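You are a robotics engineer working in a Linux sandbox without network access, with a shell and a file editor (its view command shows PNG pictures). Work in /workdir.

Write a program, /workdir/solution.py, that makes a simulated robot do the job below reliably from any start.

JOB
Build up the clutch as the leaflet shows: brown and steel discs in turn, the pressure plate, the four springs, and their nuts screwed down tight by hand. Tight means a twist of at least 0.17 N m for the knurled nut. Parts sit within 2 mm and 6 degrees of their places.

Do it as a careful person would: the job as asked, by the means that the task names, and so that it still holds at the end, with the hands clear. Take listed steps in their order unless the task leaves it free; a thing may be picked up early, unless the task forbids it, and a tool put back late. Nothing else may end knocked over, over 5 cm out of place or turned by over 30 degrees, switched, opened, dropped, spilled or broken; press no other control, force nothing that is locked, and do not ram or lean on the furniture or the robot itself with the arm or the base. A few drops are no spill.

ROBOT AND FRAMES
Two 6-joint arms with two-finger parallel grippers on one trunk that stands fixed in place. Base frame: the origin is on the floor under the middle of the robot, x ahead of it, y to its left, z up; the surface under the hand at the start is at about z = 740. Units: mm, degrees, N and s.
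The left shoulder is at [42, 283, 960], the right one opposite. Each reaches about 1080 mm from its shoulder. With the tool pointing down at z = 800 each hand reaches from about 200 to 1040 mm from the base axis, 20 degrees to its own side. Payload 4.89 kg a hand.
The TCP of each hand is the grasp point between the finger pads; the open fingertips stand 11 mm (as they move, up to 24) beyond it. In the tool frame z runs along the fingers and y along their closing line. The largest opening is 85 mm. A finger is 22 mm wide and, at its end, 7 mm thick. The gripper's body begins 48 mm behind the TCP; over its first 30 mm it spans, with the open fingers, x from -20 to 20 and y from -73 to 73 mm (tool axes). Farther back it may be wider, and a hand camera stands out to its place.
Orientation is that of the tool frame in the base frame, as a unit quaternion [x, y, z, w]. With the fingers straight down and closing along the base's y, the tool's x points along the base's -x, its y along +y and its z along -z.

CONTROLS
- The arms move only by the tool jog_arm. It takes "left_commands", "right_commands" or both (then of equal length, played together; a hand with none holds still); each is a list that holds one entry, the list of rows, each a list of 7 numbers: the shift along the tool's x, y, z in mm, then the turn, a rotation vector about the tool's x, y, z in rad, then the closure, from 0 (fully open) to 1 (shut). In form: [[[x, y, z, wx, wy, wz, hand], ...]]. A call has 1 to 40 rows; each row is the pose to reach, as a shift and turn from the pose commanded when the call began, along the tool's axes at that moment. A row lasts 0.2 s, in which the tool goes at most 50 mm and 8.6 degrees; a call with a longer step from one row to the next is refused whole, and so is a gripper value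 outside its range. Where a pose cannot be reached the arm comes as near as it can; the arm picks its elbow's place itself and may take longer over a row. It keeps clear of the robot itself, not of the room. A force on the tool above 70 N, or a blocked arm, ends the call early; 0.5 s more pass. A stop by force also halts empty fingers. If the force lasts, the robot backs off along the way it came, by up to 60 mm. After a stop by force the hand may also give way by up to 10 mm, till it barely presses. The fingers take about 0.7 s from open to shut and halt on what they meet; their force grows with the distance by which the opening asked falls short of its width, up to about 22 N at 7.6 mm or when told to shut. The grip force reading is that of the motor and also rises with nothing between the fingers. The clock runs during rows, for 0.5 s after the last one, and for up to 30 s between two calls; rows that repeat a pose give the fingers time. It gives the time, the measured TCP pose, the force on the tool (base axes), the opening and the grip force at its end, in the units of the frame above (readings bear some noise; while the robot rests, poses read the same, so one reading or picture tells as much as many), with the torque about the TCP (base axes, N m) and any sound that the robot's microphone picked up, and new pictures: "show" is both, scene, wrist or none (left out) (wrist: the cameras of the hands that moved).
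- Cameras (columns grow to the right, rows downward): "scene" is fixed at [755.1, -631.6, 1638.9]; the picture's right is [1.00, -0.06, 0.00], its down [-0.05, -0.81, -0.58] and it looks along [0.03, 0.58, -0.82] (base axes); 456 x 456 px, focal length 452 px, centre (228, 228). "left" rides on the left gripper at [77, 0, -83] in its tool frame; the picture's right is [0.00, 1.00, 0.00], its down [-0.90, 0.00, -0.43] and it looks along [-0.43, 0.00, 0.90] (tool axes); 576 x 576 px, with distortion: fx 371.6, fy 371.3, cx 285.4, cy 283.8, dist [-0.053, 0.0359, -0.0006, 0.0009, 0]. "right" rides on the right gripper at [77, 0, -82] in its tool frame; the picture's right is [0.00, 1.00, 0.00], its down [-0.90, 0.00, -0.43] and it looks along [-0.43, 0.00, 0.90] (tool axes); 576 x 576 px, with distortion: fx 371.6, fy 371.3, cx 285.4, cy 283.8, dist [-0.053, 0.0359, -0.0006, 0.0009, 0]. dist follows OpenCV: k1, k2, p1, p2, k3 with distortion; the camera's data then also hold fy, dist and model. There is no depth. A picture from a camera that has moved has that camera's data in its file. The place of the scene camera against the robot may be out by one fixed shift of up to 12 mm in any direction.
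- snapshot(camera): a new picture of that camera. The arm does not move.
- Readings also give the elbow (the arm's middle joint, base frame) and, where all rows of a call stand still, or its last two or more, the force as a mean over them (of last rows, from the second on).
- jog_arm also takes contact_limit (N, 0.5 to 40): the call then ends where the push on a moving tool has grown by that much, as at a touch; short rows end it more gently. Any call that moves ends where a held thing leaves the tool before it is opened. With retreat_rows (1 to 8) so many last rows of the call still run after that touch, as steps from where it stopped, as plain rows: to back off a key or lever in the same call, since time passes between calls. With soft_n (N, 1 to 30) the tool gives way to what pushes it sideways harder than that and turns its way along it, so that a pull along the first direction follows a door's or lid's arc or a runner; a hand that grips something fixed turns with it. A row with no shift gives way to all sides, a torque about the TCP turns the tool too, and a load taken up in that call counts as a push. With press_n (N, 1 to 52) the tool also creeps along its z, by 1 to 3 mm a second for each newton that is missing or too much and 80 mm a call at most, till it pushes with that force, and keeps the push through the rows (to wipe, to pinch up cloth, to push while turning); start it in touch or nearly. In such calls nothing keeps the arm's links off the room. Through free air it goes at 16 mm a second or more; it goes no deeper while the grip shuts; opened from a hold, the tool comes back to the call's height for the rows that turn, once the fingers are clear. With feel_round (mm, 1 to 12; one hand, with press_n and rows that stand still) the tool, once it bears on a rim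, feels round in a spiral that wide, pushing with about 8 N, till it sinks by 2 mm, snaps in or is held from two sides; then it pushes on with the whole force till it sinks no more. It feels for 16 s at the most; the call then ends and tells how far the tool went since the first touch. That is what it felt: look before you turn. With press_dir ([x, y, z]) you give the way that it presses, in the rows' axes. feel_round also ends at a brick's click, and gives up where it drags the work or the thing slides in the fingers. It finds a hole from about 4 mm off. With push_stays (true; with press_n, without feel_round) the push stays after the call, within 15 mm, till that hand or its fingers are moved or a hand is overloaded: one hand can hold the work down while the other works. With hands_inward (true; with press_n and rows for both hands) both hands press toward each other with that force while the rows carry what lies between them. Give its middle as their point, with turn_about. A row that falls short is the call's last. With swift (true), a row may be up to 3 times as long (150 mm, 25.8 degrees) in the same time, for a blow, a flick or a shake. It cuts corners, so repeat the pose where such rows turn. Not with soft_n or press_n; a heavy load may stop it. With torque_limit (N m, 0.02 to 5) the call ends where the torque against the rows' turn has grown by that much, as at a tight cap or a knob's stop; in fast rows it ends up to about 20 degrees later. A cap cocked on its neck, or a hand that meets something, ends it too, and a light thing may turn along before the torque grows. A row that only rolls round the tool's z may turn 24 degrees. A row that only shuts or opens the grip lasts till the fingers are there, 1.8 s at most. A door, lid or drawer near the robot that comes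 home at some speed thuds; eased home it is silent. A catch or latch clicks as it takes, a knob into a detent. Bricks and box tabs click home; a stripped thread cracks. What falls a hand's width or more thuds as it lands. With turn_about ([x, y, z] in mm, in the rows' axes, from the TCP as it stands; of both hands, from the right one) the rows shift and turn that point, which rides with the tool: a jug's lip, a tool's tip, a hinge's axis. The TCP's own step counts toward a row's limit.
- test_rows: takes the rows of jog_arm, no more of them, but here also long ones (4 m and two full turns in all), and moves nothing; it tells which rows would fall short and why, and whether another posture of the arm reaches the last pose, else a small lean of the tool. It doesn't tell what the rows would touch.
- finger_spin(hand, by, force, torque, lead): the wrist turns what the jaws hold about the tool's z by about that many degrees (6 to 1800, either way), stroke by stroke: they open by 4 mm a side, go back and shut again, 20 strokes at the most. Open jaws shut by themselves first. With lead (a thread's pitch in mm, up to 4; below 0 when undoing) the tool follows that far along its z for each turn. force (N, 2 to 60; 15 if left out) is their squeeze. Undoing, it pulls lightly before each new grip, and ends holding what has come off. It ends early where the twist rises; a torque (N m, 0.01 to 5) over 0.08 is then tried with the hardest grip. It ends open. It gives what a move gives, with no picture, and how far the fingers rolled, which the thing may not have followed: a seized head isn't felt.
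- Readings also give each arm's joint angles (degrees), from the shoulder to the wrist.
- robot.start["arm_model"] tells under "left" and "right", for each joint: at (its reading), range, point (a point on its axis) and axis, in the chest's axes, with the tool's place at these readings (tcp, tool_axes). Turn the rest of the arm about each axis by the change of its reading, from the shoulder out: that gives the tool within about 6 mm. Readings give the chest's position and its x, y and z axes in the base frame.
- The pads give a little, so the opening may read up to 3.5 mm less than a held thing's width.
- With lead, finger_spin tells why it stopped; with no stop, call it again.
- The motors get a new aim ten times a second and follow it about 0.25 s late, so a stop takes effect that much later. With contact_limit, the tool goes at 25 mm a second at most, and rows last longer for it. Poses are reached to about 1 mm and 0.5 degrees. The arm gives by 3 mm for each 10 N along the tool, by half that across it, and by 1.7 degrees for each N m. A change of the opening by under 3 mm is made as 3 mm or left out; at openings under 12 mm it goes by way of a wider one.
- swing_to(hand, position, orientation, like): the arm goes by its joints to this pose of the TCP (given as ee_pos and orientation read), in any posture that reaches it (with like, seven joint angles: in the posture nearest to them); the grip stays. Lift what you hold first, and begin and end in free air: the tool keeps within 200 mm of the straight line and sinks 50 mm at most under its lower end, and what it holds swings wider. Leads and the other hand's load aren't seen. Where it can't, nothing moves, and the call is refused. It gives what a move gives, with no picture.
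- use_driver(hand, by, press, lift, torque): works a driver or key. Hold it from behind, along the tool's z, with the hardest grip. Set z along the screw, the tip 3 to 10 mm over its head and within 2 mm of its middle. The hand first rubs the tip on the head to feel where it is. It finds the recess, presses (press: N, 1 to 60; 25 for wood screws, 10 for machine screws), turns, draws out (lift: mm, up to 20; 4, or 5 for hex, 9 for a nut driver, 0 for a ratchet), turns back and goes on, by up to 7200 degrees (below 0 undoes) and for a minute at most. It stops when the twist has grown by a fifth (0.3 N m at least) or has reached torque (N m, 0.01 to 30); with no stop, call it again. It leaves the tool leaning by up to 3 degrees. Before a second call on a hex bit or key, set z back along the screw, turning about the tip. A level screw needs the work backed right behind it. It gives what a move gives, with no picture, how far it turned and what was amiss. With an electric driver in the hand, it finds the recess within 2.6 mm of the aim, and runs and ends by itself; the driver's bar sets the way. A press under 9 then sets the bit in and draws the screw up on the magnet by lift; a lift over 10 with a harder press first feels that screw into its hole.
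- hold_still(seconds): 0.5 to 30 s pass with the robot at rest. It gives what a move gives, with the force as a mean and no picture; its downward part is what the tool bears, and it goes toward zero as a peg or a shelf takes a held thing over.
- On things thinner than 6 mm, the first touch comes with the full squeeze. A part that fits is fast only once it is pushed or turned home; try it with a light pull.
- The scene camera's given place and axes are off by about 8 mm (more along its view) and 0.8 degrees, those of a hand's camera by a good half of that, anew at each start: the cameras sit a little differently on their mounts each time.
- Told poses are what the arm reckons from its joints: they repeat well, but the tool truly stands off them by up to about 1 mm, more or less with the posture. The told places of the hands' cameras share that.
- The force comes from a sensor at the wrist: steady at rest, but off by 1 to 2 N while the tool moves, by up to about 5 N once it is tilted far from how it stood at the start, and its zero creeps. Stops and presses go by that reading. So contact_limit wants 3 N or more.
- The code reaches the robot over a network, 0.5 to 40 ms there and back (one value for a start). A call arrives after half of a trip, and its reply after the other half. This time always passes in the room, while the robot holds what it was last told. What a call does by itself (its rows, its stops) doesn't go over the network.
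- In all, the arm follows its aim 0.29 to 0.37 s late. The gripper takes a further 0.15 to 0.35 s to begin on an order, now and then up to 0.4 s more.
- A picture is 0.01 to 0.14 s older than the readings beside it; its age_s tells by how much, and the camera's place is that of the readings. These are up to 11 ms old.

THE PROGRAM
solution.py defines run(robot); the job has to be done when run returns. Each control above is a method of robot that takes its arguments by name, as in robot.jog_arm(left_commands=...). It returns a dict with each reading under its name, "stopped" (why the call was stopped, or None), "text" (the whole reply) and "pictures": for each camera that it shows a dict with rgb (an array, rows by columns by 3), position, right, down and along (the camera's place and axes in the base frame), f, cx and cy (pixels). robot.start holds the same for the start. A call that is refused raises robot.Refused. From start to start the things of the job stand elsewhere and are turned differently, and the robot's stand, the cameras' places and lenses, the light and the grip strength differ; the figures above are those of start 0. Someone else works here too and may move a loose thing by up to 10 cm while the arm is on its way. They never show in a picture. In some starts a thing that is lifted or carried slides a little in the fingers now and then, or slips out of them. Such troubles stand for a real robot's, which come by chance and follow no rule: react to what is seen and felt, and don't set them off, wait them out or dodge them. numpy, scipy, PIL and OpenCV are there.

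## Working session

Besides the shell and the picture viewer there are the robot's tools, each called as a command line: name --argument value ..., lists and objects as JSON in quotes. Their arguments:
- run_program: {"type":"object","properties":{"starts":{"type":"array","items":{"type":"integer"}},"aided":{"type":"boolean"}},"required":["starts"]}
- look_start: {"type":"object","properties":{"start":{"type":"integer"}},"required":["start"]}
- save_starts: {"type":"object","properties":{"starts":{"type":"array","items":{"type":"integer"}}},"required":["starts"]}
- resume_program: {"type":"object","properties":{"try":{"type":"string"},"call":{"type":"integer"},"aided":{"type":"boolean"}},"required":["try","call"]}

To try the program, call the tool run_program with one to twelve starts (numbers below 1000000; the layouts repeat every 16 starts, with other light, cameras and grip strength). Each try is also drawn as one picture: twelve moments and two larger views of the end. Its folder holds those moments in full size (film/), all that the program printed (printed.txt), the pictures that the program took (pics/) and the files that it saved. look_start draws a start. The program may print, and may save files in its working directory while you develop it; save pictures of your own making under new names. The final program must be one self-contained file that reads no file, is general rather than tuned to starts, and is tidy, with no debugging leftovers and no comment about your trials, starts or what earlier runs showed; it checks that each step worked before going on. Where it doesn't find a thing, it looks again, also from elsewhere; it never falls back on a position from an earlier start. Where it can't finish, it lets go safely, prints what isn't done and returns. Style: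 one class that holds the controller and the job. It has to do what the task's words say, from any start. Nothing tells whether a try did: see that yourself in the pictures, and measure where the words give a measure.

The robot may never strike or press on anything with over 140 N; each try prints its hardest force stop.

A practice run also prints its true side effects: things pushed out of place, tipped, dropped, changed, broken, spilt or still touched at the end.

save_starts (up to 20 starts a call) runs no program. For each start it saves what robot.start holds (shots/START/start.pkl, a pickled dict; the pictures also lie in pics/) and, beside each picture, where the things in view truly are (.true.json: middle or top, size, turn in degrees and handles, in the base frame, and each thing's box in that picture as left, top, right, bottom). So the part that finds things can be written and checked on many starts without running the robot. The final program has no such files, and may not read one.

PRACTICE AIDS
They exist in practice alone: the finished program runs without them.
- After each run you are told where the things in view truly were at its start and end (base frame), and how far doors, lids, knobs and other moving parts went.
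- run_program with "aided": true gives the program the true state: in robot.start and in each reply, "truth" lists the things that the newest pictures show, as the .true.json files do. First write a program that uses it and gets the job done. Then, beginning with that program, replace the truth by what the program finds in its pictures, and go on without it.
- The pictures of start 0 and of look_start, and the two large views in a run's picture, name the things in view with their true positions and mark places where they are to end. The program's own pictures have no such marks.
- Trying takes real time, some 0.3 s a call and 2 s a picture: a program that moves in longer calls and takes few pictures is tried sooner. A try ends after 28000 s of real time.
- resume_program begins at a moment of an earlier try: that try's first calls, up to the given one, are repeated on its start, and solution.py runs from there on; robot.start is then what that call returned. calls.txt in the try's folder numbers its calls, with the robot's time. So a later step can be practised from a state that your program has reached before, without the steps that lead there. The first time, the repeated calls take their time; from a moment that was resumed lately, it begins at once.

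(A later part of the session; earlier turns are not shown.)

run_program --starts '[0,4,6,7,10,12]' --aided true

```text
start 0: the program ran to its end; ended at 237 s after 142 calls; force stops 0; side effects: clutch lined is still touched; picture: runs/017_start0/film.png
truly, at the start (base frame, mm): lined friction disc middle [680.0, 290.0, 753.0], turned -82.0 degrees; plain steel disc middle [704.0, 505.0, 753.0], turned -73.0 degrees; lined friction disc middle [923.0, -96.0, 749.0], turned -102.0 degrees; plain steel disc middle [886.0, 297.0, 753.0], turned -86.0 degrees; lined friction disc middle [886.0, 475.0, 754.0], turned -73.0 degrees; pressure plate middle [952.0, -358.0, 755.0], turned 15.0 degrees; coil spring middle [742.0, -59.0, 754.0], turned -112.0 degrees; coil spring middle [697.0, -55.0, 754.0], turned -37.0 degrees; coil spring middle [798.0, -108.0, 754.0], turned 113.0 degrees; coil spring middle [860.0, -238.0, 754.0], turned -132.0 degrees; knurled nut middle [729.0, 17.0, 746.0], turned 118.0 degrees; knurled nut middle [605.0, -85.0, 746.0], turned 155.0 degrees; knurled nut middle [769.0, -159.0, 746.0], turned 31.0 degrees; knurled nut middle [711.0, -302.0, 746.0], turned -149.0 degrees
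truly, at the end (base frame, mm): lined friction disc middle [680.0, 290.0, 798.0], turned -82.0 degrees; plain steel disc middle [704.0, 505.0, 753.0], turned -73.0 degrees; lined friction disc middle [923.0, -96.0, 749.0], turned -102.0 degrees; plain steel disc middle [830.0, 100.0, 790.0], turned 0.0 degrees; lined friction disc middle [830.0, 100.0, 788.0], turned -120.0 degrees; pressure plate middle [952.0, -358.0, 755.0], turned 15.0 degrees; coil spring middle [742.0, -59.0, 754.0], turned -112.0 degrees; coil spring middle [697.0, -55.0, 754.0], turned -37.0 degrees; coil spring middle [798.0, -108.0, 754.0], turned 113.0 degrees; coil spring middle [860.0, -238.0, 754.0], turned -132.0 degrees; knurled nut middle [729.0, 17.0, 746.0], turned 118.0 degrees; knurled nut middle [605.0, -85.0, 746.0], turned 155.0 degrees; knurled nut middle [769.0, -159.0, 746.0], turned 31.0 degrees; knurled nut middle [711.0, -302.0, 746.0], turned -149.0 degrees
Traceback (most recent call last):
  File "solution.py", line 1350, in run
    try: job(b); b.mark('end')
         ~~~^^^
  File "solution.py", line 1376, in job
    for k in STACK: b.mount_part(k)
                    ~~~~~~~~~~~~^^^
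  File "solution.py", line 1326, in f
    t=time.process_time(); r=getattr(ClutchBuilder,name)(s,*a,**k)
                             ~~~~~~~~~~~~~~~~~~~~~~~~~~~^^^^^^^^^^
  File "solution.py", line 1222, in mount_part
    arrived = self.fetch(kind, site)
  File "solution.py", line 1137, in fetch
    return self.pick("left", thing, site) and self.carry(site)
                                              ~~~~~~~~~~^^^^^^
  File "solution.py", line 1326, in f
    t=time.process_time(); r=getattr(ClutchBuilder,name)(s,*a,**k)
                             ~~~~~~~~~~~~~~~~~~~~~~~~~~~^^^^^^^^^^
  File "solution.py", line 1116, in carry
    if goal is None or not self.haul(raised(goal, 15)):
                           ~~~~~~~~~^^^^^^^^^^^^^^^^^^
  File "solution.py", line 1374, in haul
    b.move=move; return orig(target)
                        ~~~~^^^^^^^^
  File "solution.py", line 1061, in haul
    return self.move(hand, *poses, target, pace=30) and self.holds(hand, self.load.kind)
           ~~~~~~~~~^^^^^^^^^^^^^^^^^^^^^^^^^^^^^^^
  File "solution.py", line 1373, in move
    say(b.robot,'!! DROP',kind,d); b.jog(hand,rows+rows[-1:]*2); b.open_to(hand,0); return False
                                   ~~~~~^^^^^^^^^^^^^^^^^^^^^^^
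  File "solution.py", line 748, in jog
    self.reading = self.robot.jog_arm(**{hand + "_commands": [rows]}, **options)
                   ~~~~~~~~~~~~~~~~~~^^^^^^^^^^^^^^^^^^^^^^^^^^^^^^^^^^^^^^^^^^^
  File "solution.py", line 1287, in g
    s.n+=1; r=f(**kw); s.last=r
              ~^^^^^^
Refused: row 1 steps farther than a row can; nothing moved

start 4: the program ran to its end; ended at 130 s after 72 calls; force stops 0; side effects: clutch plain is still touched; picture: runs/017_start4/film.png
truly, at the start (base frame, mm): lined friction disc middle [758.0, 347.0, 754.0], turned -82.0 degrees; plain steel disc middle [758.0, 530.0, 753.0], turned -70.0 degrees; lined friction disc middle [942.0, -52.0, 754.0], turned -104.0 degrees; plain steel disc middle [936.0, 347.0, 753.0], turned -86.0 degrees; lined friction disc middle [936.0, 525.0, 754.0], turned -73.0 degrees; pressure plate middle [969.0, -337.0, 755.0], turned -175.0 degrees; coil spring middle [799.0, 15.0, 754.0], turned -173.0 degrees; coil spring middle [779.0, -91.0, 754.0], turned -36.0 degrees; coil spring middle [740.0, -208.0, 754.0], turned -166.0 degrees; coil spring middle [778.0, -309.0, 754.0], turned -163.0 degrees; knurled nut middle [718.0, 143.0, 746.0], turned 119.0 degrees; knurled nut middle [755.0, -17.0, 746.0], turned -66.0 degrees; knurled nut middle [809.0, -191.0, 746.0], turned 76.0 degrees; knurled nut middle [734.0, -150.0, 746.0], turned -29.0 degrees
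truly, at the end (base frame, mm): lined friction disc middle [758.0, 347.0, 754.0], turned -82.0 degrees; plain steel disc middle [758.0, 530.0, 753.0], turned -70.0 degrees; lined friction disc middle [942.0, -52.0, 754.0], turned -104.0 degrees; plain steel disc middle [936.0, 347.0, 798.0], turned -86.0 degrees; lined friction disc middle [880.0, 150.0, 788.0], turned -30.0 degrees; pressure plate middle [969.0, -337.0, 755.0], turned -175.0 degrees; coil spring middle [799.0, 15.0, 754.0], turned -173.0 degrees; coil spring middle [779.0, -91.0, 754.0], turned -36.0 degrees; coil spring middle [740.0, -208.0, 754.0], turned -166.0 degrees; coil spring middle [778.0, -309.0, 754.0], turned -163.0 degrees; knurled nut middle [718.0, 143.0, 746.0], turned 119.0 degrees; knurled nut middle [755.0, -17.0, 746.0], turned -66.0 degrees; knurled nut middle [809.0, -191.0, 746.0], turned 76.0 degrees; knurled nut middle [734.0, -150.0, 746.0], turned -29.0 degrees; leaflet middle [1264.0, 113.0, 873.0], turned -75.0 degrees
Traceback (most recent call last):
  File "solution.py", line 1350, in run
    try: job(b); b.mark('end')
         ~~~^^^
  File "solution.py", line 1376, in job
    for k in STACK: b.mount_part(k)
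                    ~~~~~~~~~~~~^^^
  File "solution.py", line 1326, in f
    t=time.process_time(); r=getattr(ClutchBuilder,name)(s,*a,**k)
                             ~~~~~~~~~~~~~~~~~~~~~~~~~~~^^^^^^^^^^
  File "solution.py", line 1222, in mount_part
    arrived = self.fetch(kind, site)
  File "solution.py", line 1137, in fetch
    return self.pick("left", thing, site) and self.carry(site)
                                              ~~~~~~~~~~^^^^^^
  File "solution.py", line 1326, in f
    t=time.process_time(); r=getattr(ClutchBuilder,name)(s,*a,**k)
                             ~~~~~~~~~~~~~~~~~~~~~~~~~~~^^^^^^^^^^
  File "solution.py", line 1116, in carry
    if goal is None or not self.haul(raised(goal, 15)):
                           ~~~~~~~~~^^^^^^^^^^^^^^^^^^
  File "solution.py", line 1374, in haul
    b.move=move; return orig(target)
                        ~~~~^^^^^^^^
  File "solution.py", line 1061, in haul
    return self.move(hand, *poses, target, pace=30) and self.holds(hand, self.load.kind)
           ~~~~~~~~~^^^^^^^^^^^^^^^^^^^^^^^^^^^^^^^
  File "solution.py", line 1373, in move
    say(b.robot,'!! DROP',kind,d); b.jog(hand,rows+rows[-1:]*2); b.open_to(hand,0); return False
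                                   ~~~~~^^^^^^^^^^^^^^^^^^^^^^^
  File "solution.py", line 748, in jog
    self.reading = self.robot.jog_arm(**{hand + "_commands": [rows]}, **options)
                   ~~~~~~~~~~~~~~~~~~^^^^^^^^^^^^^^^^^^^^^^^^^^^^^^^^^^^^^^^^^^^
  File "solution.py", line 1287, in g
    s.n+=1; r=f(**kw); s.last=r
              ~^^^^^^
Refused: row 1 steps farther than a row can; nothing moved

start 6: the program ran to its end; ended at 785 s after 509 calls; force stops 0; side effects: clutch lined is still touched; picture: runs/017_start6/film.png
truly, at the start (base frame, mm): lined friction disc middle [708.0, 297.0, 754.0], turned -82.0 degrees; plain steel disc middle [708.0, 475.0, 753.0], turned -70.0 degrees; lined friction disc middle [886.0, -97.0, 754.0], turned -101.0 degrees; plain steel disc middle [886.0, 297.0, 753.0], turned -86.0 degrees; lined friction disc middle [886.0, 475.0, 754.0], turned -73.0 degrees; pressure plate middle [920.0, -287.0, 755.0], turned 99.0 degrees; coil spring middle [657.0, 22.0, 754.0], turned -96.0 degrees; coil spring middle [768.0, -63.0, 754.0], turned -14.0 degrees; coil spring middle [648.0, -100.0, 754.0], turned 68.0 degrees; coil spring middle [748.0, -248.0, 754.0], turned 173.0 degrees; knurled nut middle [722.0, -36.0, 746.0], turned 165.0 degrees; knurled nut middle [660.0, -32.0, 746.0], turned 159.0 degrees; knurled nut middle [796.0, -229.0, 746.0], turned 46.0 degrees; knurled nut middle [795.0, -371.0, 746.0], turned 22.0 degrees
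truly, at the end (base frame, mm): lined friction disc middle [796.0, 152.0, 937.0], turned 19.0 degrees; plain steel disc middle [708.0, 475.0, 753.0], turned -70.0 degrees; lined friction disc middle [822.0, 139.0, 838.0], turned -18.0 degrees; plain steel disc middle [891.0, 333.0, 753.0], turned -84.0 degrees; lined friction disc middle [812.0, 160.0, 798.0], turned -81.0 degrees; pressure plate middle [920.0, -287.0, 755.0], turned 99.0 degrees; coil spring middle [657.0, 22.0, 754.0], turned -96.0 degrees; coil spring middle [768.0, -63.0, 754.0], turned -14.0 degrees; coil spring middle [648.0, -100.0, 754.0], turned 68.0 degrees; coil spring middle [748.0, -248.0, 754.0], turned 173.0 degrees; knurled nut middle [722.0, -36.0, 746.0], turned 165.0 degrees; knurled nut middle [660.0, -32.0, 746.0], turned 159.0 degrees; knurled nut middle [796.0, -229.0, 746.0], turned 46.0 degrees; knurled nut middle [795.0, -371.0, 746.0], turned 22.0 degrees; leaflet middle [1156.0, 129.0, 873.0], turned -73.0 degrees
Traceback (most recent call last):
  File "solution.py", line 1350, in run
    try: job(b); b.mark('end')
         ~~~^^^
  File "solution.py", line 1376, in job
    for k in STACK: b.mount_part(k)
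                    ~~~~~~~~~~~~^^^
  File "solution.py", line 1326, in f
    t=time.process_time(); r=getattr(ClutchBuilder,name)(s,*a,**k)
                             ~~~~~~~~~~~~~~~~~~~~~~~~~~~^^^^^^^^^^
  File "solution.py", line 1232, in mount_part
    raise RuntimeError(f"a {NAMES[kind]} could not be put in its place")
RuntimeError: a brown disc could not be put in its place

start 7: the program ran to its end; ended at 1114 s after 625 calls; force stops 1, the hardest at 70 N; side effects: clutch lined on the floor; picture: runs/017_start7/film.png
truly, at the start (base frame, mm): lined friction disc middle [758.0, 297.0, 754.0], turned -82.0 degrees; plain steel disc middle [758.0, 475.0, 753.0], turned -70.0 degrees; lined friction disc middle [936.0, -97.0, 754.0], turned -101.0 degrees; plain steel disc middle [936.0, 297.0, 753.0], turned -86.0 degrees; lined friction disc middle [936.0, 475.0, 754.0], turned -73.0 degrees; pressure plate middle [906.0, -362.0, 755.0], turned -80.0 degrees; coil spring middle [815.0, -5.0, 754.0], turned -103.0 degrees; coil spring middle [686.0, -78.0, 754.0], turned 125.0 degrees; coil spring middle [885.0, -257.0, 754.0], turned 169.0 degrees; coil spring middle [682.0, -290.0, 754.0], turned -178.0 degrees; knurled nut middle [780.0, 76.0, 746.0], turned -89.0 degrees; knurled nut middle [662.0, -7.0, 746.0], turned -139.0 degrees; knurled nut middle [767.0, -150.0, 746.0], turned -81.0 degrees; knurled nut middle [755.0, -247.0, 746.0], turned -6.0 degrees
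truly, at the end (base frame, mm): lined friction disc middle [823.0, 189.0, 803.0], turned -83.0 degrees; plain steel disc middle [758.0, 475.0, 753.0], turned -70.0 degrees; lined friction disc middle [409.0, 50.0, 2.0], turned -147.0 degrees; plain steel disc middle [880.0, 100.0, 790.0], turned -121.0 degrees; lined friction disc middle [880.0, 100.0, 788.0], turned -120.0 degrees; pressure plate middle [906.0, -362.0, 755.0], turned -80.0 degrees; coil spring middle [815.0, -5.0, 754.0], turned -103.0 degrees; coil spring middle [686.0, -78.0, 754.0], turned 125.0 degrees; coil spring middle [682.0, -290.0, 754.0], turned -178.0 degrees; knurled nut middle [780.0, 76.0, 746.0], turned -89.0 degrees; knurled nut middle [662.0, -7.0, 746.0], turned -139.0 degrees; knurled nut middle [767.0, -150.0, 746.0], turned -81.0 degrees; knurled nut middle [755.0, -247.0, 746.0], turned -6.0 degrees; leaflet middle [1172.0, 129.0, 873.0], turned -96.0 degrees
Traceback (most recent call last):
  File "solution.py", line 1350, in run
    try: job(b); b.mark('end')
         ~~~^^^
  File "solution.py", line 1376, in job
    for k in STACK: b.mount_part(k)
                    ~~~~~~~~~~~~^^^
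  File "solution.py", line 1326, in f
    t=time.process_time(); r=getattr(ClutchBuilder,name)(s,*a,**k)
                             ~~~~~~~~~~~~~~~~~~~~~~~~~~~^^^^^^^^^^
  File "solution.py", line 1232, in mount_part
    raise RuntimeError(f"a {NAMES[kind]} could not be put in its place")
RuntimeError: a brown disc could not be put in its place

start 10: the program ran to its end; ended at 376 s after 206 calls; force stops 0; side effects: none; picture: runs/017_start10/film.png
truly, at the start (base frame, mm): lined friction disc middle [758.0, 297.0, 754.0], turned -82.0 degrees; plain steel disc middle [729.0, 480.0, 752.0], turned -71.0 degrees; lined friction disc middle [936.0, -97.0, 754.0], turned -101.0 degrees; plain steel disc middle [936.0, 297.0, 753.0], turned -86.0 degrees; lined friction disc middle [936.0, 475.0, 754.0], turned -73.0 degrees; pressure plate middle [925.0, -405.0, 755.0], turned -38.0 degrees; coil spring middle [800.0, -59.0, 754.0], turned -108.0 degrees; coil spring middle [779.0, -113.0, 754.0], turned 14.0 degrees; coil spring middle [818.0, -174.0, 754.0], turned -25.0 degrees; coil spring middle [939.0, -232.0, 754.0], turned -12.0 degrees; knurled nut middle [723.0, 66.0, 746.0], turned -76.0 degrees; knurled nut middle [689.0, 17.0, 746.0], turned 104.0 degrees; knurled nut middle [704.0, -110.0, 746.0], turned -175.0 degrees; knurled nut middle [725.0, -263.0, 746.0], turned -70.0 degrees
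truly, at the end (base frame, mm): lined friction disc middle [758.0, 188.0, 749.0], turned -106.0 degrees; plain steel disc middle [885.0, 155.0, 809.0], turned -70.0 degrees; lined friction disc middle [880.0, 99.0, 793.0], turned 180.0 degrees; plain steel disc middle [880.0, 99.0, 790.0], turned -91.0 degrees; lined friction disc middle [880.0, 100.0, 788.0], turned -90.0 degrees; pressure plate middle [925.0, -405.0, 755.0], turned -38.0 degrees; coil spring middle [800.0, -59.0, 754.0], turned -108.0 degrees; coil spring middle [779.0, -113.0, 754.0], turned 14.0 degrees; coil spring middle [818.0, -174.0, 754.0], turned -25.0 degrees; coil spring middle [939.0, -232.0, 754.0], turned -12.0 degrees; knurled nut middle [723.0, 66.0, 746.0], turned -76.0 degrees; knurled nut middle [689.0, 17.0, 746.0], turned 104.0 degrees; knurled nut middle [704.0, -110.0, 746.0], turned -175.0 degrees; knurled nut middle [725.0, -263.0, 746.0], turned -70.0 degrees
Traceback (most recent call last):
  File "solution.py", line 1350, in run
    try: job(b); b.mark('end')
         ~~~^^^
  File "solution.py", line 1376, in job
    for k in STACK: b.mount_part(k)
                    ~~~~~~~~~~~~^^^
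  File "solution.py", line 1326, in f
    t=time.process_time(); r=getattr(ClutchBuilder,name)(s,*a,**k)
                             ~~~~~~~~~~~~~~~~~~~~~~~~~~~^^^^^^^^^^
  File "solution.py", line 1222, in mount_part
    arrived = self.fetch(kind, site)
  File "solution.py", line 1131, in fetch
    things = self.stock(kind)
  File "solution.py", line 848, in stock
    raise RuntimeError(f"no {NAMES[kind]} was found")
RuntimeError: no steel disc was found

start 12: the program ran to its end; ended at 130 s after 70 calls; force stops 0; side effects: clutch plain is still touched; picture: runs/017_start12/film.png
truly, at the start (base frame, mm): lined friction disc middle [708.0, 247.0, 754.0], turned -82.0 degrees; plain steel disc middle [700.0, 428.0, 753.0], turned -71.0 degrees; lined friction disc middle [886.0, -147.0, 754.0], turned -101.0 degrees; plain steel disc middle [886.0, 247.0, 753.0], turned -86.0 degrees; lined friction disc middle [886.0, 425.0, 754.0], turned -73.0 degrees; pressure plate middle [880.0, -388.0, 755.0], turned -149.0 degrees; coil spring middle [647.0, -21.0, 754.0], turned -73.0 degrees; coil spring middle [770.0, -163.0, 754.0], turned 159.0 degrees; coil spring middle [686.0, -142.0, 754.0], turned -5.0 degrees; coil spring middle [763.0, -337.0, 754.0], turned 85.0 degrees; knurled nut middle [694.0, -1.0, 746.0], turned -103.0 degrees; knurled nut middle [679.0, -212.0, 746.0], turned -86.0 degrees; knurled nut middle [718.0, -326.0, 746.0], turned 97.0 degrees; knurled nut middle [641.0, -312.0, 746.0], turned 108.0 degrees
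truly, at the end (base frame, mm): lined friction disc middle [708.0, 247.0, 754.0], turned -82.0 degrees; plain steel disc middle [700.0, 428.0, 753.0], turned -71.0 degrees; lined friction disc middle [886.0, -147.0, 754.0], turned -101.0 degrees; plain steel disc middle [886.0, 246.0, 798.0], turned -86.0 degrees; lined friction disc middle [830.0, 49.0, 788.0], turned 0.0 degrees; pressure plate middle [880.0, -388.0, 755.0], turned -149.0 degrees; coil spring middle [647.0, -21.0, 754.0], turned -73.0 degrees; coil spring middle [770.0, -163.0, 754.0], turned 159.0 degrees; coil spring middle [686.0, -142.0, 754.0], turned -5.0 degrees; coil spring middle [763.0, -337.0, 754.0], turned 85.0 degrees; knurled nut middle [679.0, -212.0, 746.0], turned -86.0 degrees; knurled nut middle [718.0, -326.0, 746.0], turned 97.0 degrees; knurled nut middle [641.0, -312.0, 746.0], turned 108.0 degrees; leaflet middle [1155.0, 130.0, 873.0], turned -97.0 degrees
Traceback (most recent call last):
  File "solution.py", line 1350, in run
    try: job(b); b.mark('end')
         ~~~^^^
  File "solution.py", line 1376, in job
    for k in STACK: b.mount_part(k)
                    ~~~~~~~~~~~~^^^
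  File "solution.py", line 1326, in f
    t=time.process_time(); r=getattr(ClutchBuilder,name)(s,*a,**k)
                             ~~~~~~~~~~~~~~~~~~~~~~~~~~~^^^^^^^^^^
  File "solution.py", line 1222, in mount_part
    arrived = self.fetch(kind, site)
  File "solution.py", line 1137, in fetch
    return self.pick("left", thing, site) and self.carry(site)
                                              ~~~~~~~~~~^^^^^^
  File "solution.py", line 1326, in f
    t=time.process_time(); r=getattr(ClutchBuilder,name)(s,*a,**k)
                             ~~~~~~~~~~~~~~~~~~~~~~~~~~~^^^^^^^^^^
  File "solution.py", line 1116, in carry
    if goal is None or not self.haul(raised(goal, 15)):
                           ~~~~~~~~~^^^^^^^^^^^^^^^^^^
  File "solution.py", line 1374, in haul
    b.move=move; return orig(target)
                        ~~~~^^^^^^^^
  File "solution.py", line 1061, in haul
    return self.move(hand, *poses, target, pace=30) and self.holds(hand, self.load.kind)
           ~~~~~~~~~^^^^^^^^^^^^^^^^^^^^^^^^^^^^^^^
  File "solution.py", line 1373, in move
    say(b.robot,'!! DROP',kind,d); b.jog(hand,rows+rows[-1:]*2); b.open_to(hand,0); return False
                                   ~~~~~^^^^^^^^^^^^^^^^^^^^^^^
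  File "solution.py", line 748, in jog
    self.reading = self.robot.jog_arm(**{hand + "_commands": [rows]}, **options)
                   ~~~~~~~~~~~~~~~~~~^^^^^^^^^^^^^^^^^^^^^^^^^^^^^^^^^^^^^^^^^^^
  File "solution.py", line 1287, in g
    s.n+=1; r=f(**kw); s.last=r
              ~^^^^^^
Refused: row 5 steps farther than a row can; nothing moved
```

```bash
cd /workdir; ls; ls dev; wc -l src/*.py; cat src/a_geometry.py
```

```text
dev
pics
runs
shots
solution.py
src
start0
view
ba1.pkl
ba1.py
ba2.pkl
ba2.py
build.sh
cal0.pkl
cal1r.pkl
cases.pkl
col.py
common.py
fing.py
fing2.py
geo.py
gfit.py
job.py
job_drop.py
lg.sh
lib0.py
mk.py
mont.py
off.py
sec.py
shp.py
src_v1
sv.py
t1.py
t_col.py
t_glare.py
t_held.py
t_insp.py
t_lay.py
t_mask.py
t_nut.py
t_plan.py
t_post.py
t_start.py
t_wb.py
tail.py
undef.py
vis0.py
  265 src/a_geometry.py
  389 src/b_vision.py
  617 src/c_robot.py
 1271 total
"""Builds up the race clutch: five discs, the pressure plate, four springs and four nuts.

The left hand assembles; the right hand brings what the left cannot reach to a free place on the bench.
Lengths are in mm and angles in degrees. Poses are 4 x 4 matrices. A part's frame lies in the middle of
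its underside, and the jig's frame on the bench under the middle of the basket, with z up.
"""
from types import SimpleNamespace

import cv2
import numpy as np
from numpy.linalg import inv, norm
from scipy.ndimage import gaussian_filter1d
from scipy.spatial.transform import Rotation

HANDS = ("left", "right")
DISCS = ("brown", "steel")
SMALL = ("spring", "nut")
STACK = ("brown", "steel", "brown", "steel", "brown")
NAMES = {"brown": "brown disc", "steel": "steel disc", "plate": "pressure plate", "spring": "spring", "nut": "nut"}

# The parts: outer radius, height, width between the pads, and turns that leave them looking the same.
RADIUS = {"brown": 73.5, "steel": 67.0, "plate": 66.5, "spring": 10.0, "nut": 12.0}
HEIGHT = {"brown": 3.0, "steel": 2.0, "plate": 30.0, "spring": 28.0, "nut": 13.0}
WIDTH = {"brown": 20.9, "steel": 17.1, "plate": 26.0, "spring": 20.0, "nut": 24.0}
WALL_MIDDLE = {"brown": 63.05, "steel": 58.45}
PLATE_FACE = 10.0

# The jig: heights over the bench, and the four posts.
RAIL_TOP, FLANGE, HUB_TOP, BASKET_TOP, POST_TOP, STUD_TOP = 12.0, 46.0, 64.0, 70.0, 94.0, 109.0
NUT_SEAT = 97.6
POSTS = 24.75 * np.array([[1, -1], [1, 1], [-1, -1], [-1, 1]])

# The map of the bench: x and y of its first cell, its number of cells and their size.
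MAP_ORIGIN, MAP_SHAPE, CELL = np.array([440.0, -640.0]), (330, 700), 2.0

# Mixes of red, green and blue that are higher on the inner side of an edge than on its outer side.
ANY, LIGHT, DARK = np.zeros(3), np.ones(3) / 3, -np.ones(3) / 3
NOT_BENCH, COLOURED = np.array([1.3, 0.0, -0.7]), np.array([0.6, 0.0, -0.6])

DOWN = np.diag([-1.0, 1.0, -1.0])


# ---------------------------------------------------------------- geometry

def turn(axis, angle):
    return Rotation.from_euler(axis, angle, degrees=True).as_matrix()


def frame(rotation=None, position=(0, 0, 0)):
    pose = np.eye(4)
    pose[:3, 3] = position
    if rotation is not None:
        pose[:3, :3] = rotation
    return pose


def apply(pose, points):
    return np.asarray(points, float) @ pose[:3, :3].T + pose[:3, 3]


def nudged(pose, change):
    """The pose after a shift and a rotation vector (rad) in its own axes."""
    return pose @ frame(cv2.Rodrigues(np.array(change[3:6], float))[0], change[:3])


def raised(pose, height):
    return frame(None, (0, 0, height)) @ pose


def wrap(angle, period=360.0):
    return (angle + period / 2) % period - period / 2


def yaw_of(pose):
    return np.degrees(np.arctan2(pose[1, 0], pose[0, 0]))


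def tilt_of(pose):
    return np.degrees(np.arccos(min(1.0, abs(pose[2, 2]))))


def apart(first, second):
    return norm(first[:3, 3] - second[:3, 3])


def angle_between(first, second):
    return np.degrees(Rotation.from_matrix(first[:3, :3].T @ second[:3, :3]).magnitude())


def tool_frame(position, yaw=0.0, lean=0.0):
    """The tool pointing down, leaning about its closing line so that the fingers point away from the camera."""
    return frame(turn("z", yaw) @ turn("y", -lean) @ DOWN, position)


def fingertip(opening):
    """How far the fingertips stand beyond the TCP."""
    return np.sqrt(57.05 ** 2 - (opening / 2 - 5) ** 2) - 32.3


def box(xs, ys, zs):
    return np.array([(x, y, z) for x in xs for y in ys for z in zs], float)


def gripper_blocks(opening):
    """The corners of convex blocks that enclose the fingers and their links, in the tool frame."""
    half, tip = opening / 2, fingertip(opening)
    blocks = [box((-11, 11), (half, half + 7), (tip, tip - 38)),
              box((-8, 8), (half, half + 14), (tip - 10, tip - 38)),
              np.vstack([box((-14, 14), (half + 3, half + 21), (tip - 36,)), box((-20, 20), (4, 22), (-60,))]),
              np.vstack([box((-14, 14), (half + 3, half + 36), (tip - 44,)), box((-14, 14), (20, 74), (-65,))])]
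    return [block * (1, side, 1) for block in blocks for side in (-1, 1)]


def gripper_cloud(opening):
    """Points on the outside of the hand and its camera, in the tool frame."""
    half, tip = opening / 2, fingertip(opening)
    side = np.vstack([box(np.linspace(-11, 11, 5), (half, half + 7), (tip,)),
                      box((-11, 0, 11), (half, half + 7), (tip - 10, tip - 22)),
                      box((-8, 0, 8), (half + 14,), (tip - 10, tip - 22)),
                      box((-14, 0, 14), (half + 3, half + 21), (tip - 36,)),
                      box((-14, 0, 14), (half + 28, half + 36), (tip - 44,)),
                      box((-20, 0, 20), (0, 20, 40, 58, 73), (-48,)),
                      box((55, 77, 100), (0, 25), (-62,))])
    return np.vstack([side, side * (1, -1, 1)])


def clearance(points, obstacles):
    """The least gap between points and upright cylinders given as rows of x, y, radius and top."""
    if not len(obstacles):
        return 100.0
    beside = norm(points[:, None, :2] - obstacles[:, :2], axis=2) - obstacles[:, 2]
    return np.maximum(beside, 2 * (points[:, None, 2] - obstacles[:, 3])).min()


# ---------------------------------------------------------------- outlines
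# An outline is an array with a row for each point on an edge: place, direction and colour mix.
# Seen from above, the inner side of an edge lies to the left of its direction.

def edge(points, directions, mix):
    return np.hstack([points, directions, np.tile(mix, (len(points), 1))])


def arc(radius, z, count, mix=ANY, centre=(0, 0), span=(0, 360)):
    angle = np.radians(span[0] + (np.arange(count) + 0.5) / count * (span[1] - span[0]))
    cos, sin = np.cos(angle), np.sin(angle)
    return edge(np.c_[centre[0] + radius * cos, centre[1] + radius * sin, np.full(count, z)],
                np.c_[-sin, cos, np.zeros(count)], mix)


def line(start, end, count, mix=ANY):
    start, end = np.array(start, float), np.array(end, float)
    return edge(np.linspace(start, end, count), np.tile((end - start) / norm(end - start), (count, 1)), mix)


def around(count, *edges, first=0.0):
    rows = np.vstack(edges)
    turns = [turn("z", first + 360 * i / count) for i in range(count)]
    return np.vstack([np.hstack([rows[:, :3] @ each.T, rows[:, 3:6] @ each.T, rows[:, 6:]]) for each in turns])


def rim_points(kind):
    """Points round the underside and the top of a part."""
    return np.vstack([arc(RADIUS[kind], z, 16)[:, :3] for z in (0, HEIGHT[kind])])


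def pad_outline(opening):
    half, tip = opening / 2, fingertip(opening)
    one = np.vstack([line((11, half + 1.48, tip - 5), (11, half + 1.48, tip - 35), 12, LIGHT),
                     line((11, half + 6.6, tip - 14), (11, half + 6.6, tip - 33), 8, DARK),
                     line((-10.9, half, tip - 5), (-10.9, half, tip - 35), 12),
                     line((-7, half, tip), (7, half, tip), 8),
                     line((11, half + 2.2, tip - 37.4), (11, half + 5.5, tip - 37.4), 3)])
    return np.vstack([one, one * (1, -1, 1, -1, 1, -1, 1, 1, 1)])


def side_lines(radius, low, high, count, eye, mix, centre=(0, 0)):
    """The two lines along which an upright cylinder ends as seen from the eye."""
    towards = eye[:2] - centre
    if norm(towards) < 1.2 * radius:
        return np.zeros((0, 9))
    middle, half = np.arctan2(towards[1], towards[0]), np.arccos(radius / norm(towards))
    lines = []
    for angle, ends in ((middle + half, (low, high)), (middle - half, (high, low))):
        x, y = centre[0] + radius * np.cos(angle), centre[1] + radius * np.sin(angle)
        lines.append(line((x, y, ends[0]), (x, y, ends[1]), count, mix))
    return np.vstack(lines)


def small_outline(kind, eye):
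    """The silhouette of a spring or a nut, and the nut's hole."""
    radius, inset = (9.65, 0.7) if kind == "spring" else (11.55, 0.0)
    height = HEIGHT[kind]
    rows = [side_lines(radius, 2, height - 2, int(height / 2), eye, COLOURED)]
    for z, outward in ((inset, -1), (height - inset, 1)):
        rim = arc(radius, z, 36, COLOURED)
        wall_shows = (rim[:, :2] * (eye[:2] - rim[:, :2])).sum(1) > 0
        face_shows = (eye[2] - z) * outward > 0
        rim[:, 3:6] *= 1 if eye[2] > z else -1
        rows.append(rim[wall_shows != face_shows])
    if kind == "nut" and eye[2] > height + 30:
        rows.append(arc(3.2, height, 12, DARK))
    return np.vstack(rows)


def in_jig(points):
    """Which points of the jig's frame lie inside the basket, the hub or the posts."""
    x, y, z = points[..., 0], points[..., 1], points[..., 2]
    radius, angle = np.hypot(x, y), np.arctan2(y, x) % (np.pi / 6) - np.pi / 12
    out, across = radius * np.cos(angle), np.abs(radius * np.sin(angle))
    off_post = np.hypot(np.abs(x) - POSTS[0, 0], np.abs(y) - POSTS[0, 0])
    return ((radius < 65) & (z < FLANGE - 0.5) | (radius < 74) & (z < 37) | (radius < 80) & (z < 24)
            | (radius > 44) & (radius < 49) & (z < HUB_TOP - 0.5)
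            | (radius > 49) & (out < 52.7) & (across < 6.5) & (z < HUB_TOP - 1)
            | (out > 68.5) & (out < 73.7) & (across < 12) & (z < BASKET_TOP - 1)
            | (off_post < 6.3) & (z < POST_TOP - 1) | (off_post < 3.2) & (z < STUD_TOP) | (radius < 7.5) & (z < 58))


def in_sight(points, eye, inside):
    """Which points have nothing of a solid between themselves and the eye."""
    ways = (eye - points) / norm(eye - points, axis=1)[:, None]
    return ~inside(points[:, None] + ways[:, None] * np.arange(2.0, 110, 1.5)[:, None]).any(1)


JIG_EDGES = np.vstack([
    arc(65.5, FLANGE, 60), arc(43.8, HUB_TOP, 72), arc(7.85, 58.8, 16),
    around(12, arc(48.1, HUB_TOP, 2, span=(-6, 6)),
           line((68.7, 6.8, 54), (68.7, 6.8, 62), 3), line((68.7, -6.8, 54), (68.7, -6.8, 62), 3)),
    around(12, line((72.0, -6, BASKET_TOP), (72.0, 6, BASKET_TOP), 3),
           line((69.8, -6, BASKET_TOP), (69.8, 6, BASKET_TOP), 3), first=15),
    around(6, line((12.6, -5, 54.8), (12.6, 5, 54.8), 3)),
    around(4, arc(6.0, POST_TOP, 14, centre=POSTS[1]), arc(7.0, 11.2, 14, centre=(75, 75)),
           line((85.2, -55, 10.0), (85.2, 55, 10.0), 10))])

PART_EDGES = {
    "brown": np.vstack([arc(53.75, 3, 72, -NOT_BENCH),
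                        around(12, arc(66.95, 3, 3, NOT_BENCH, span=(8, 22)),
                               line((73.5, -4, 3), (73.5, 4, 3), 3, NOT_BENCH),
                               line((69, -6.3, 3), (72, -6.3, 3), 2, NOT_BENCH),
                               line((72, 6.3, 3), (69, 6.3, 3), 2, NOT_BENCH))]),
    "steel": np.vstack([arc(67.0, 2, 72, NOT_BENCH),
                        around(12, arc(53.5, 2, 3, -NOT_BENCH, span=(9, 21)),
                               line((49.9, -3.5, 2), (49.9, 3.5, 2), 3, -NOT_BENCH),
                               line((50.9, -5.85, 2), (51.9, -5.85, 2), 2, NOT_BENCH),
                               line((51.9, 5.85, 2), (50.9, 5.85, 2), 2, NOT_BENCH))]),
    "plate": np.vstack([arc(65.4, PLATE_FACE - 0.2, 60, LIGHT), arc(62.2, PLATE_FACE, 60, DARK),
                        around(4, arc(12.3, PLATE_FACE, 16, LIGHT, POSTS[1]), arc(10.55, PLATE_FACE, 16, DARK, POSTS[1])),
                        arc(10.5, 30.1, 24, LIGHT), arc(3.8, 30.1, 12, DARK)])}

LINING = np.vstack([arc(66.9, 3, 90, COLOURED), arc(54.3, 3, 72, -COLOURED)])


def jig_outline(eye):
    posts = [side_lines(6.0, 72, 88, 4, eye, ANY, post) for post in POSTS]
    return np.vstack([JIG_EDGES[in_sight(JIG_EDGES[:, :3], eye, in_jig)], *posts])


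def part_outline(kind, eye):
    if kind in SMALL:
        return small_outline(kind, eye)
    rows = PART_EDGES[kind]
    if kind == "plate":
        return rows[in_sight(rows[:, :3], eye, lambda p: (norm(p[..., :2], axis=-1) < 12) & (p[..., 2] < 29.5))]
    return rows
```

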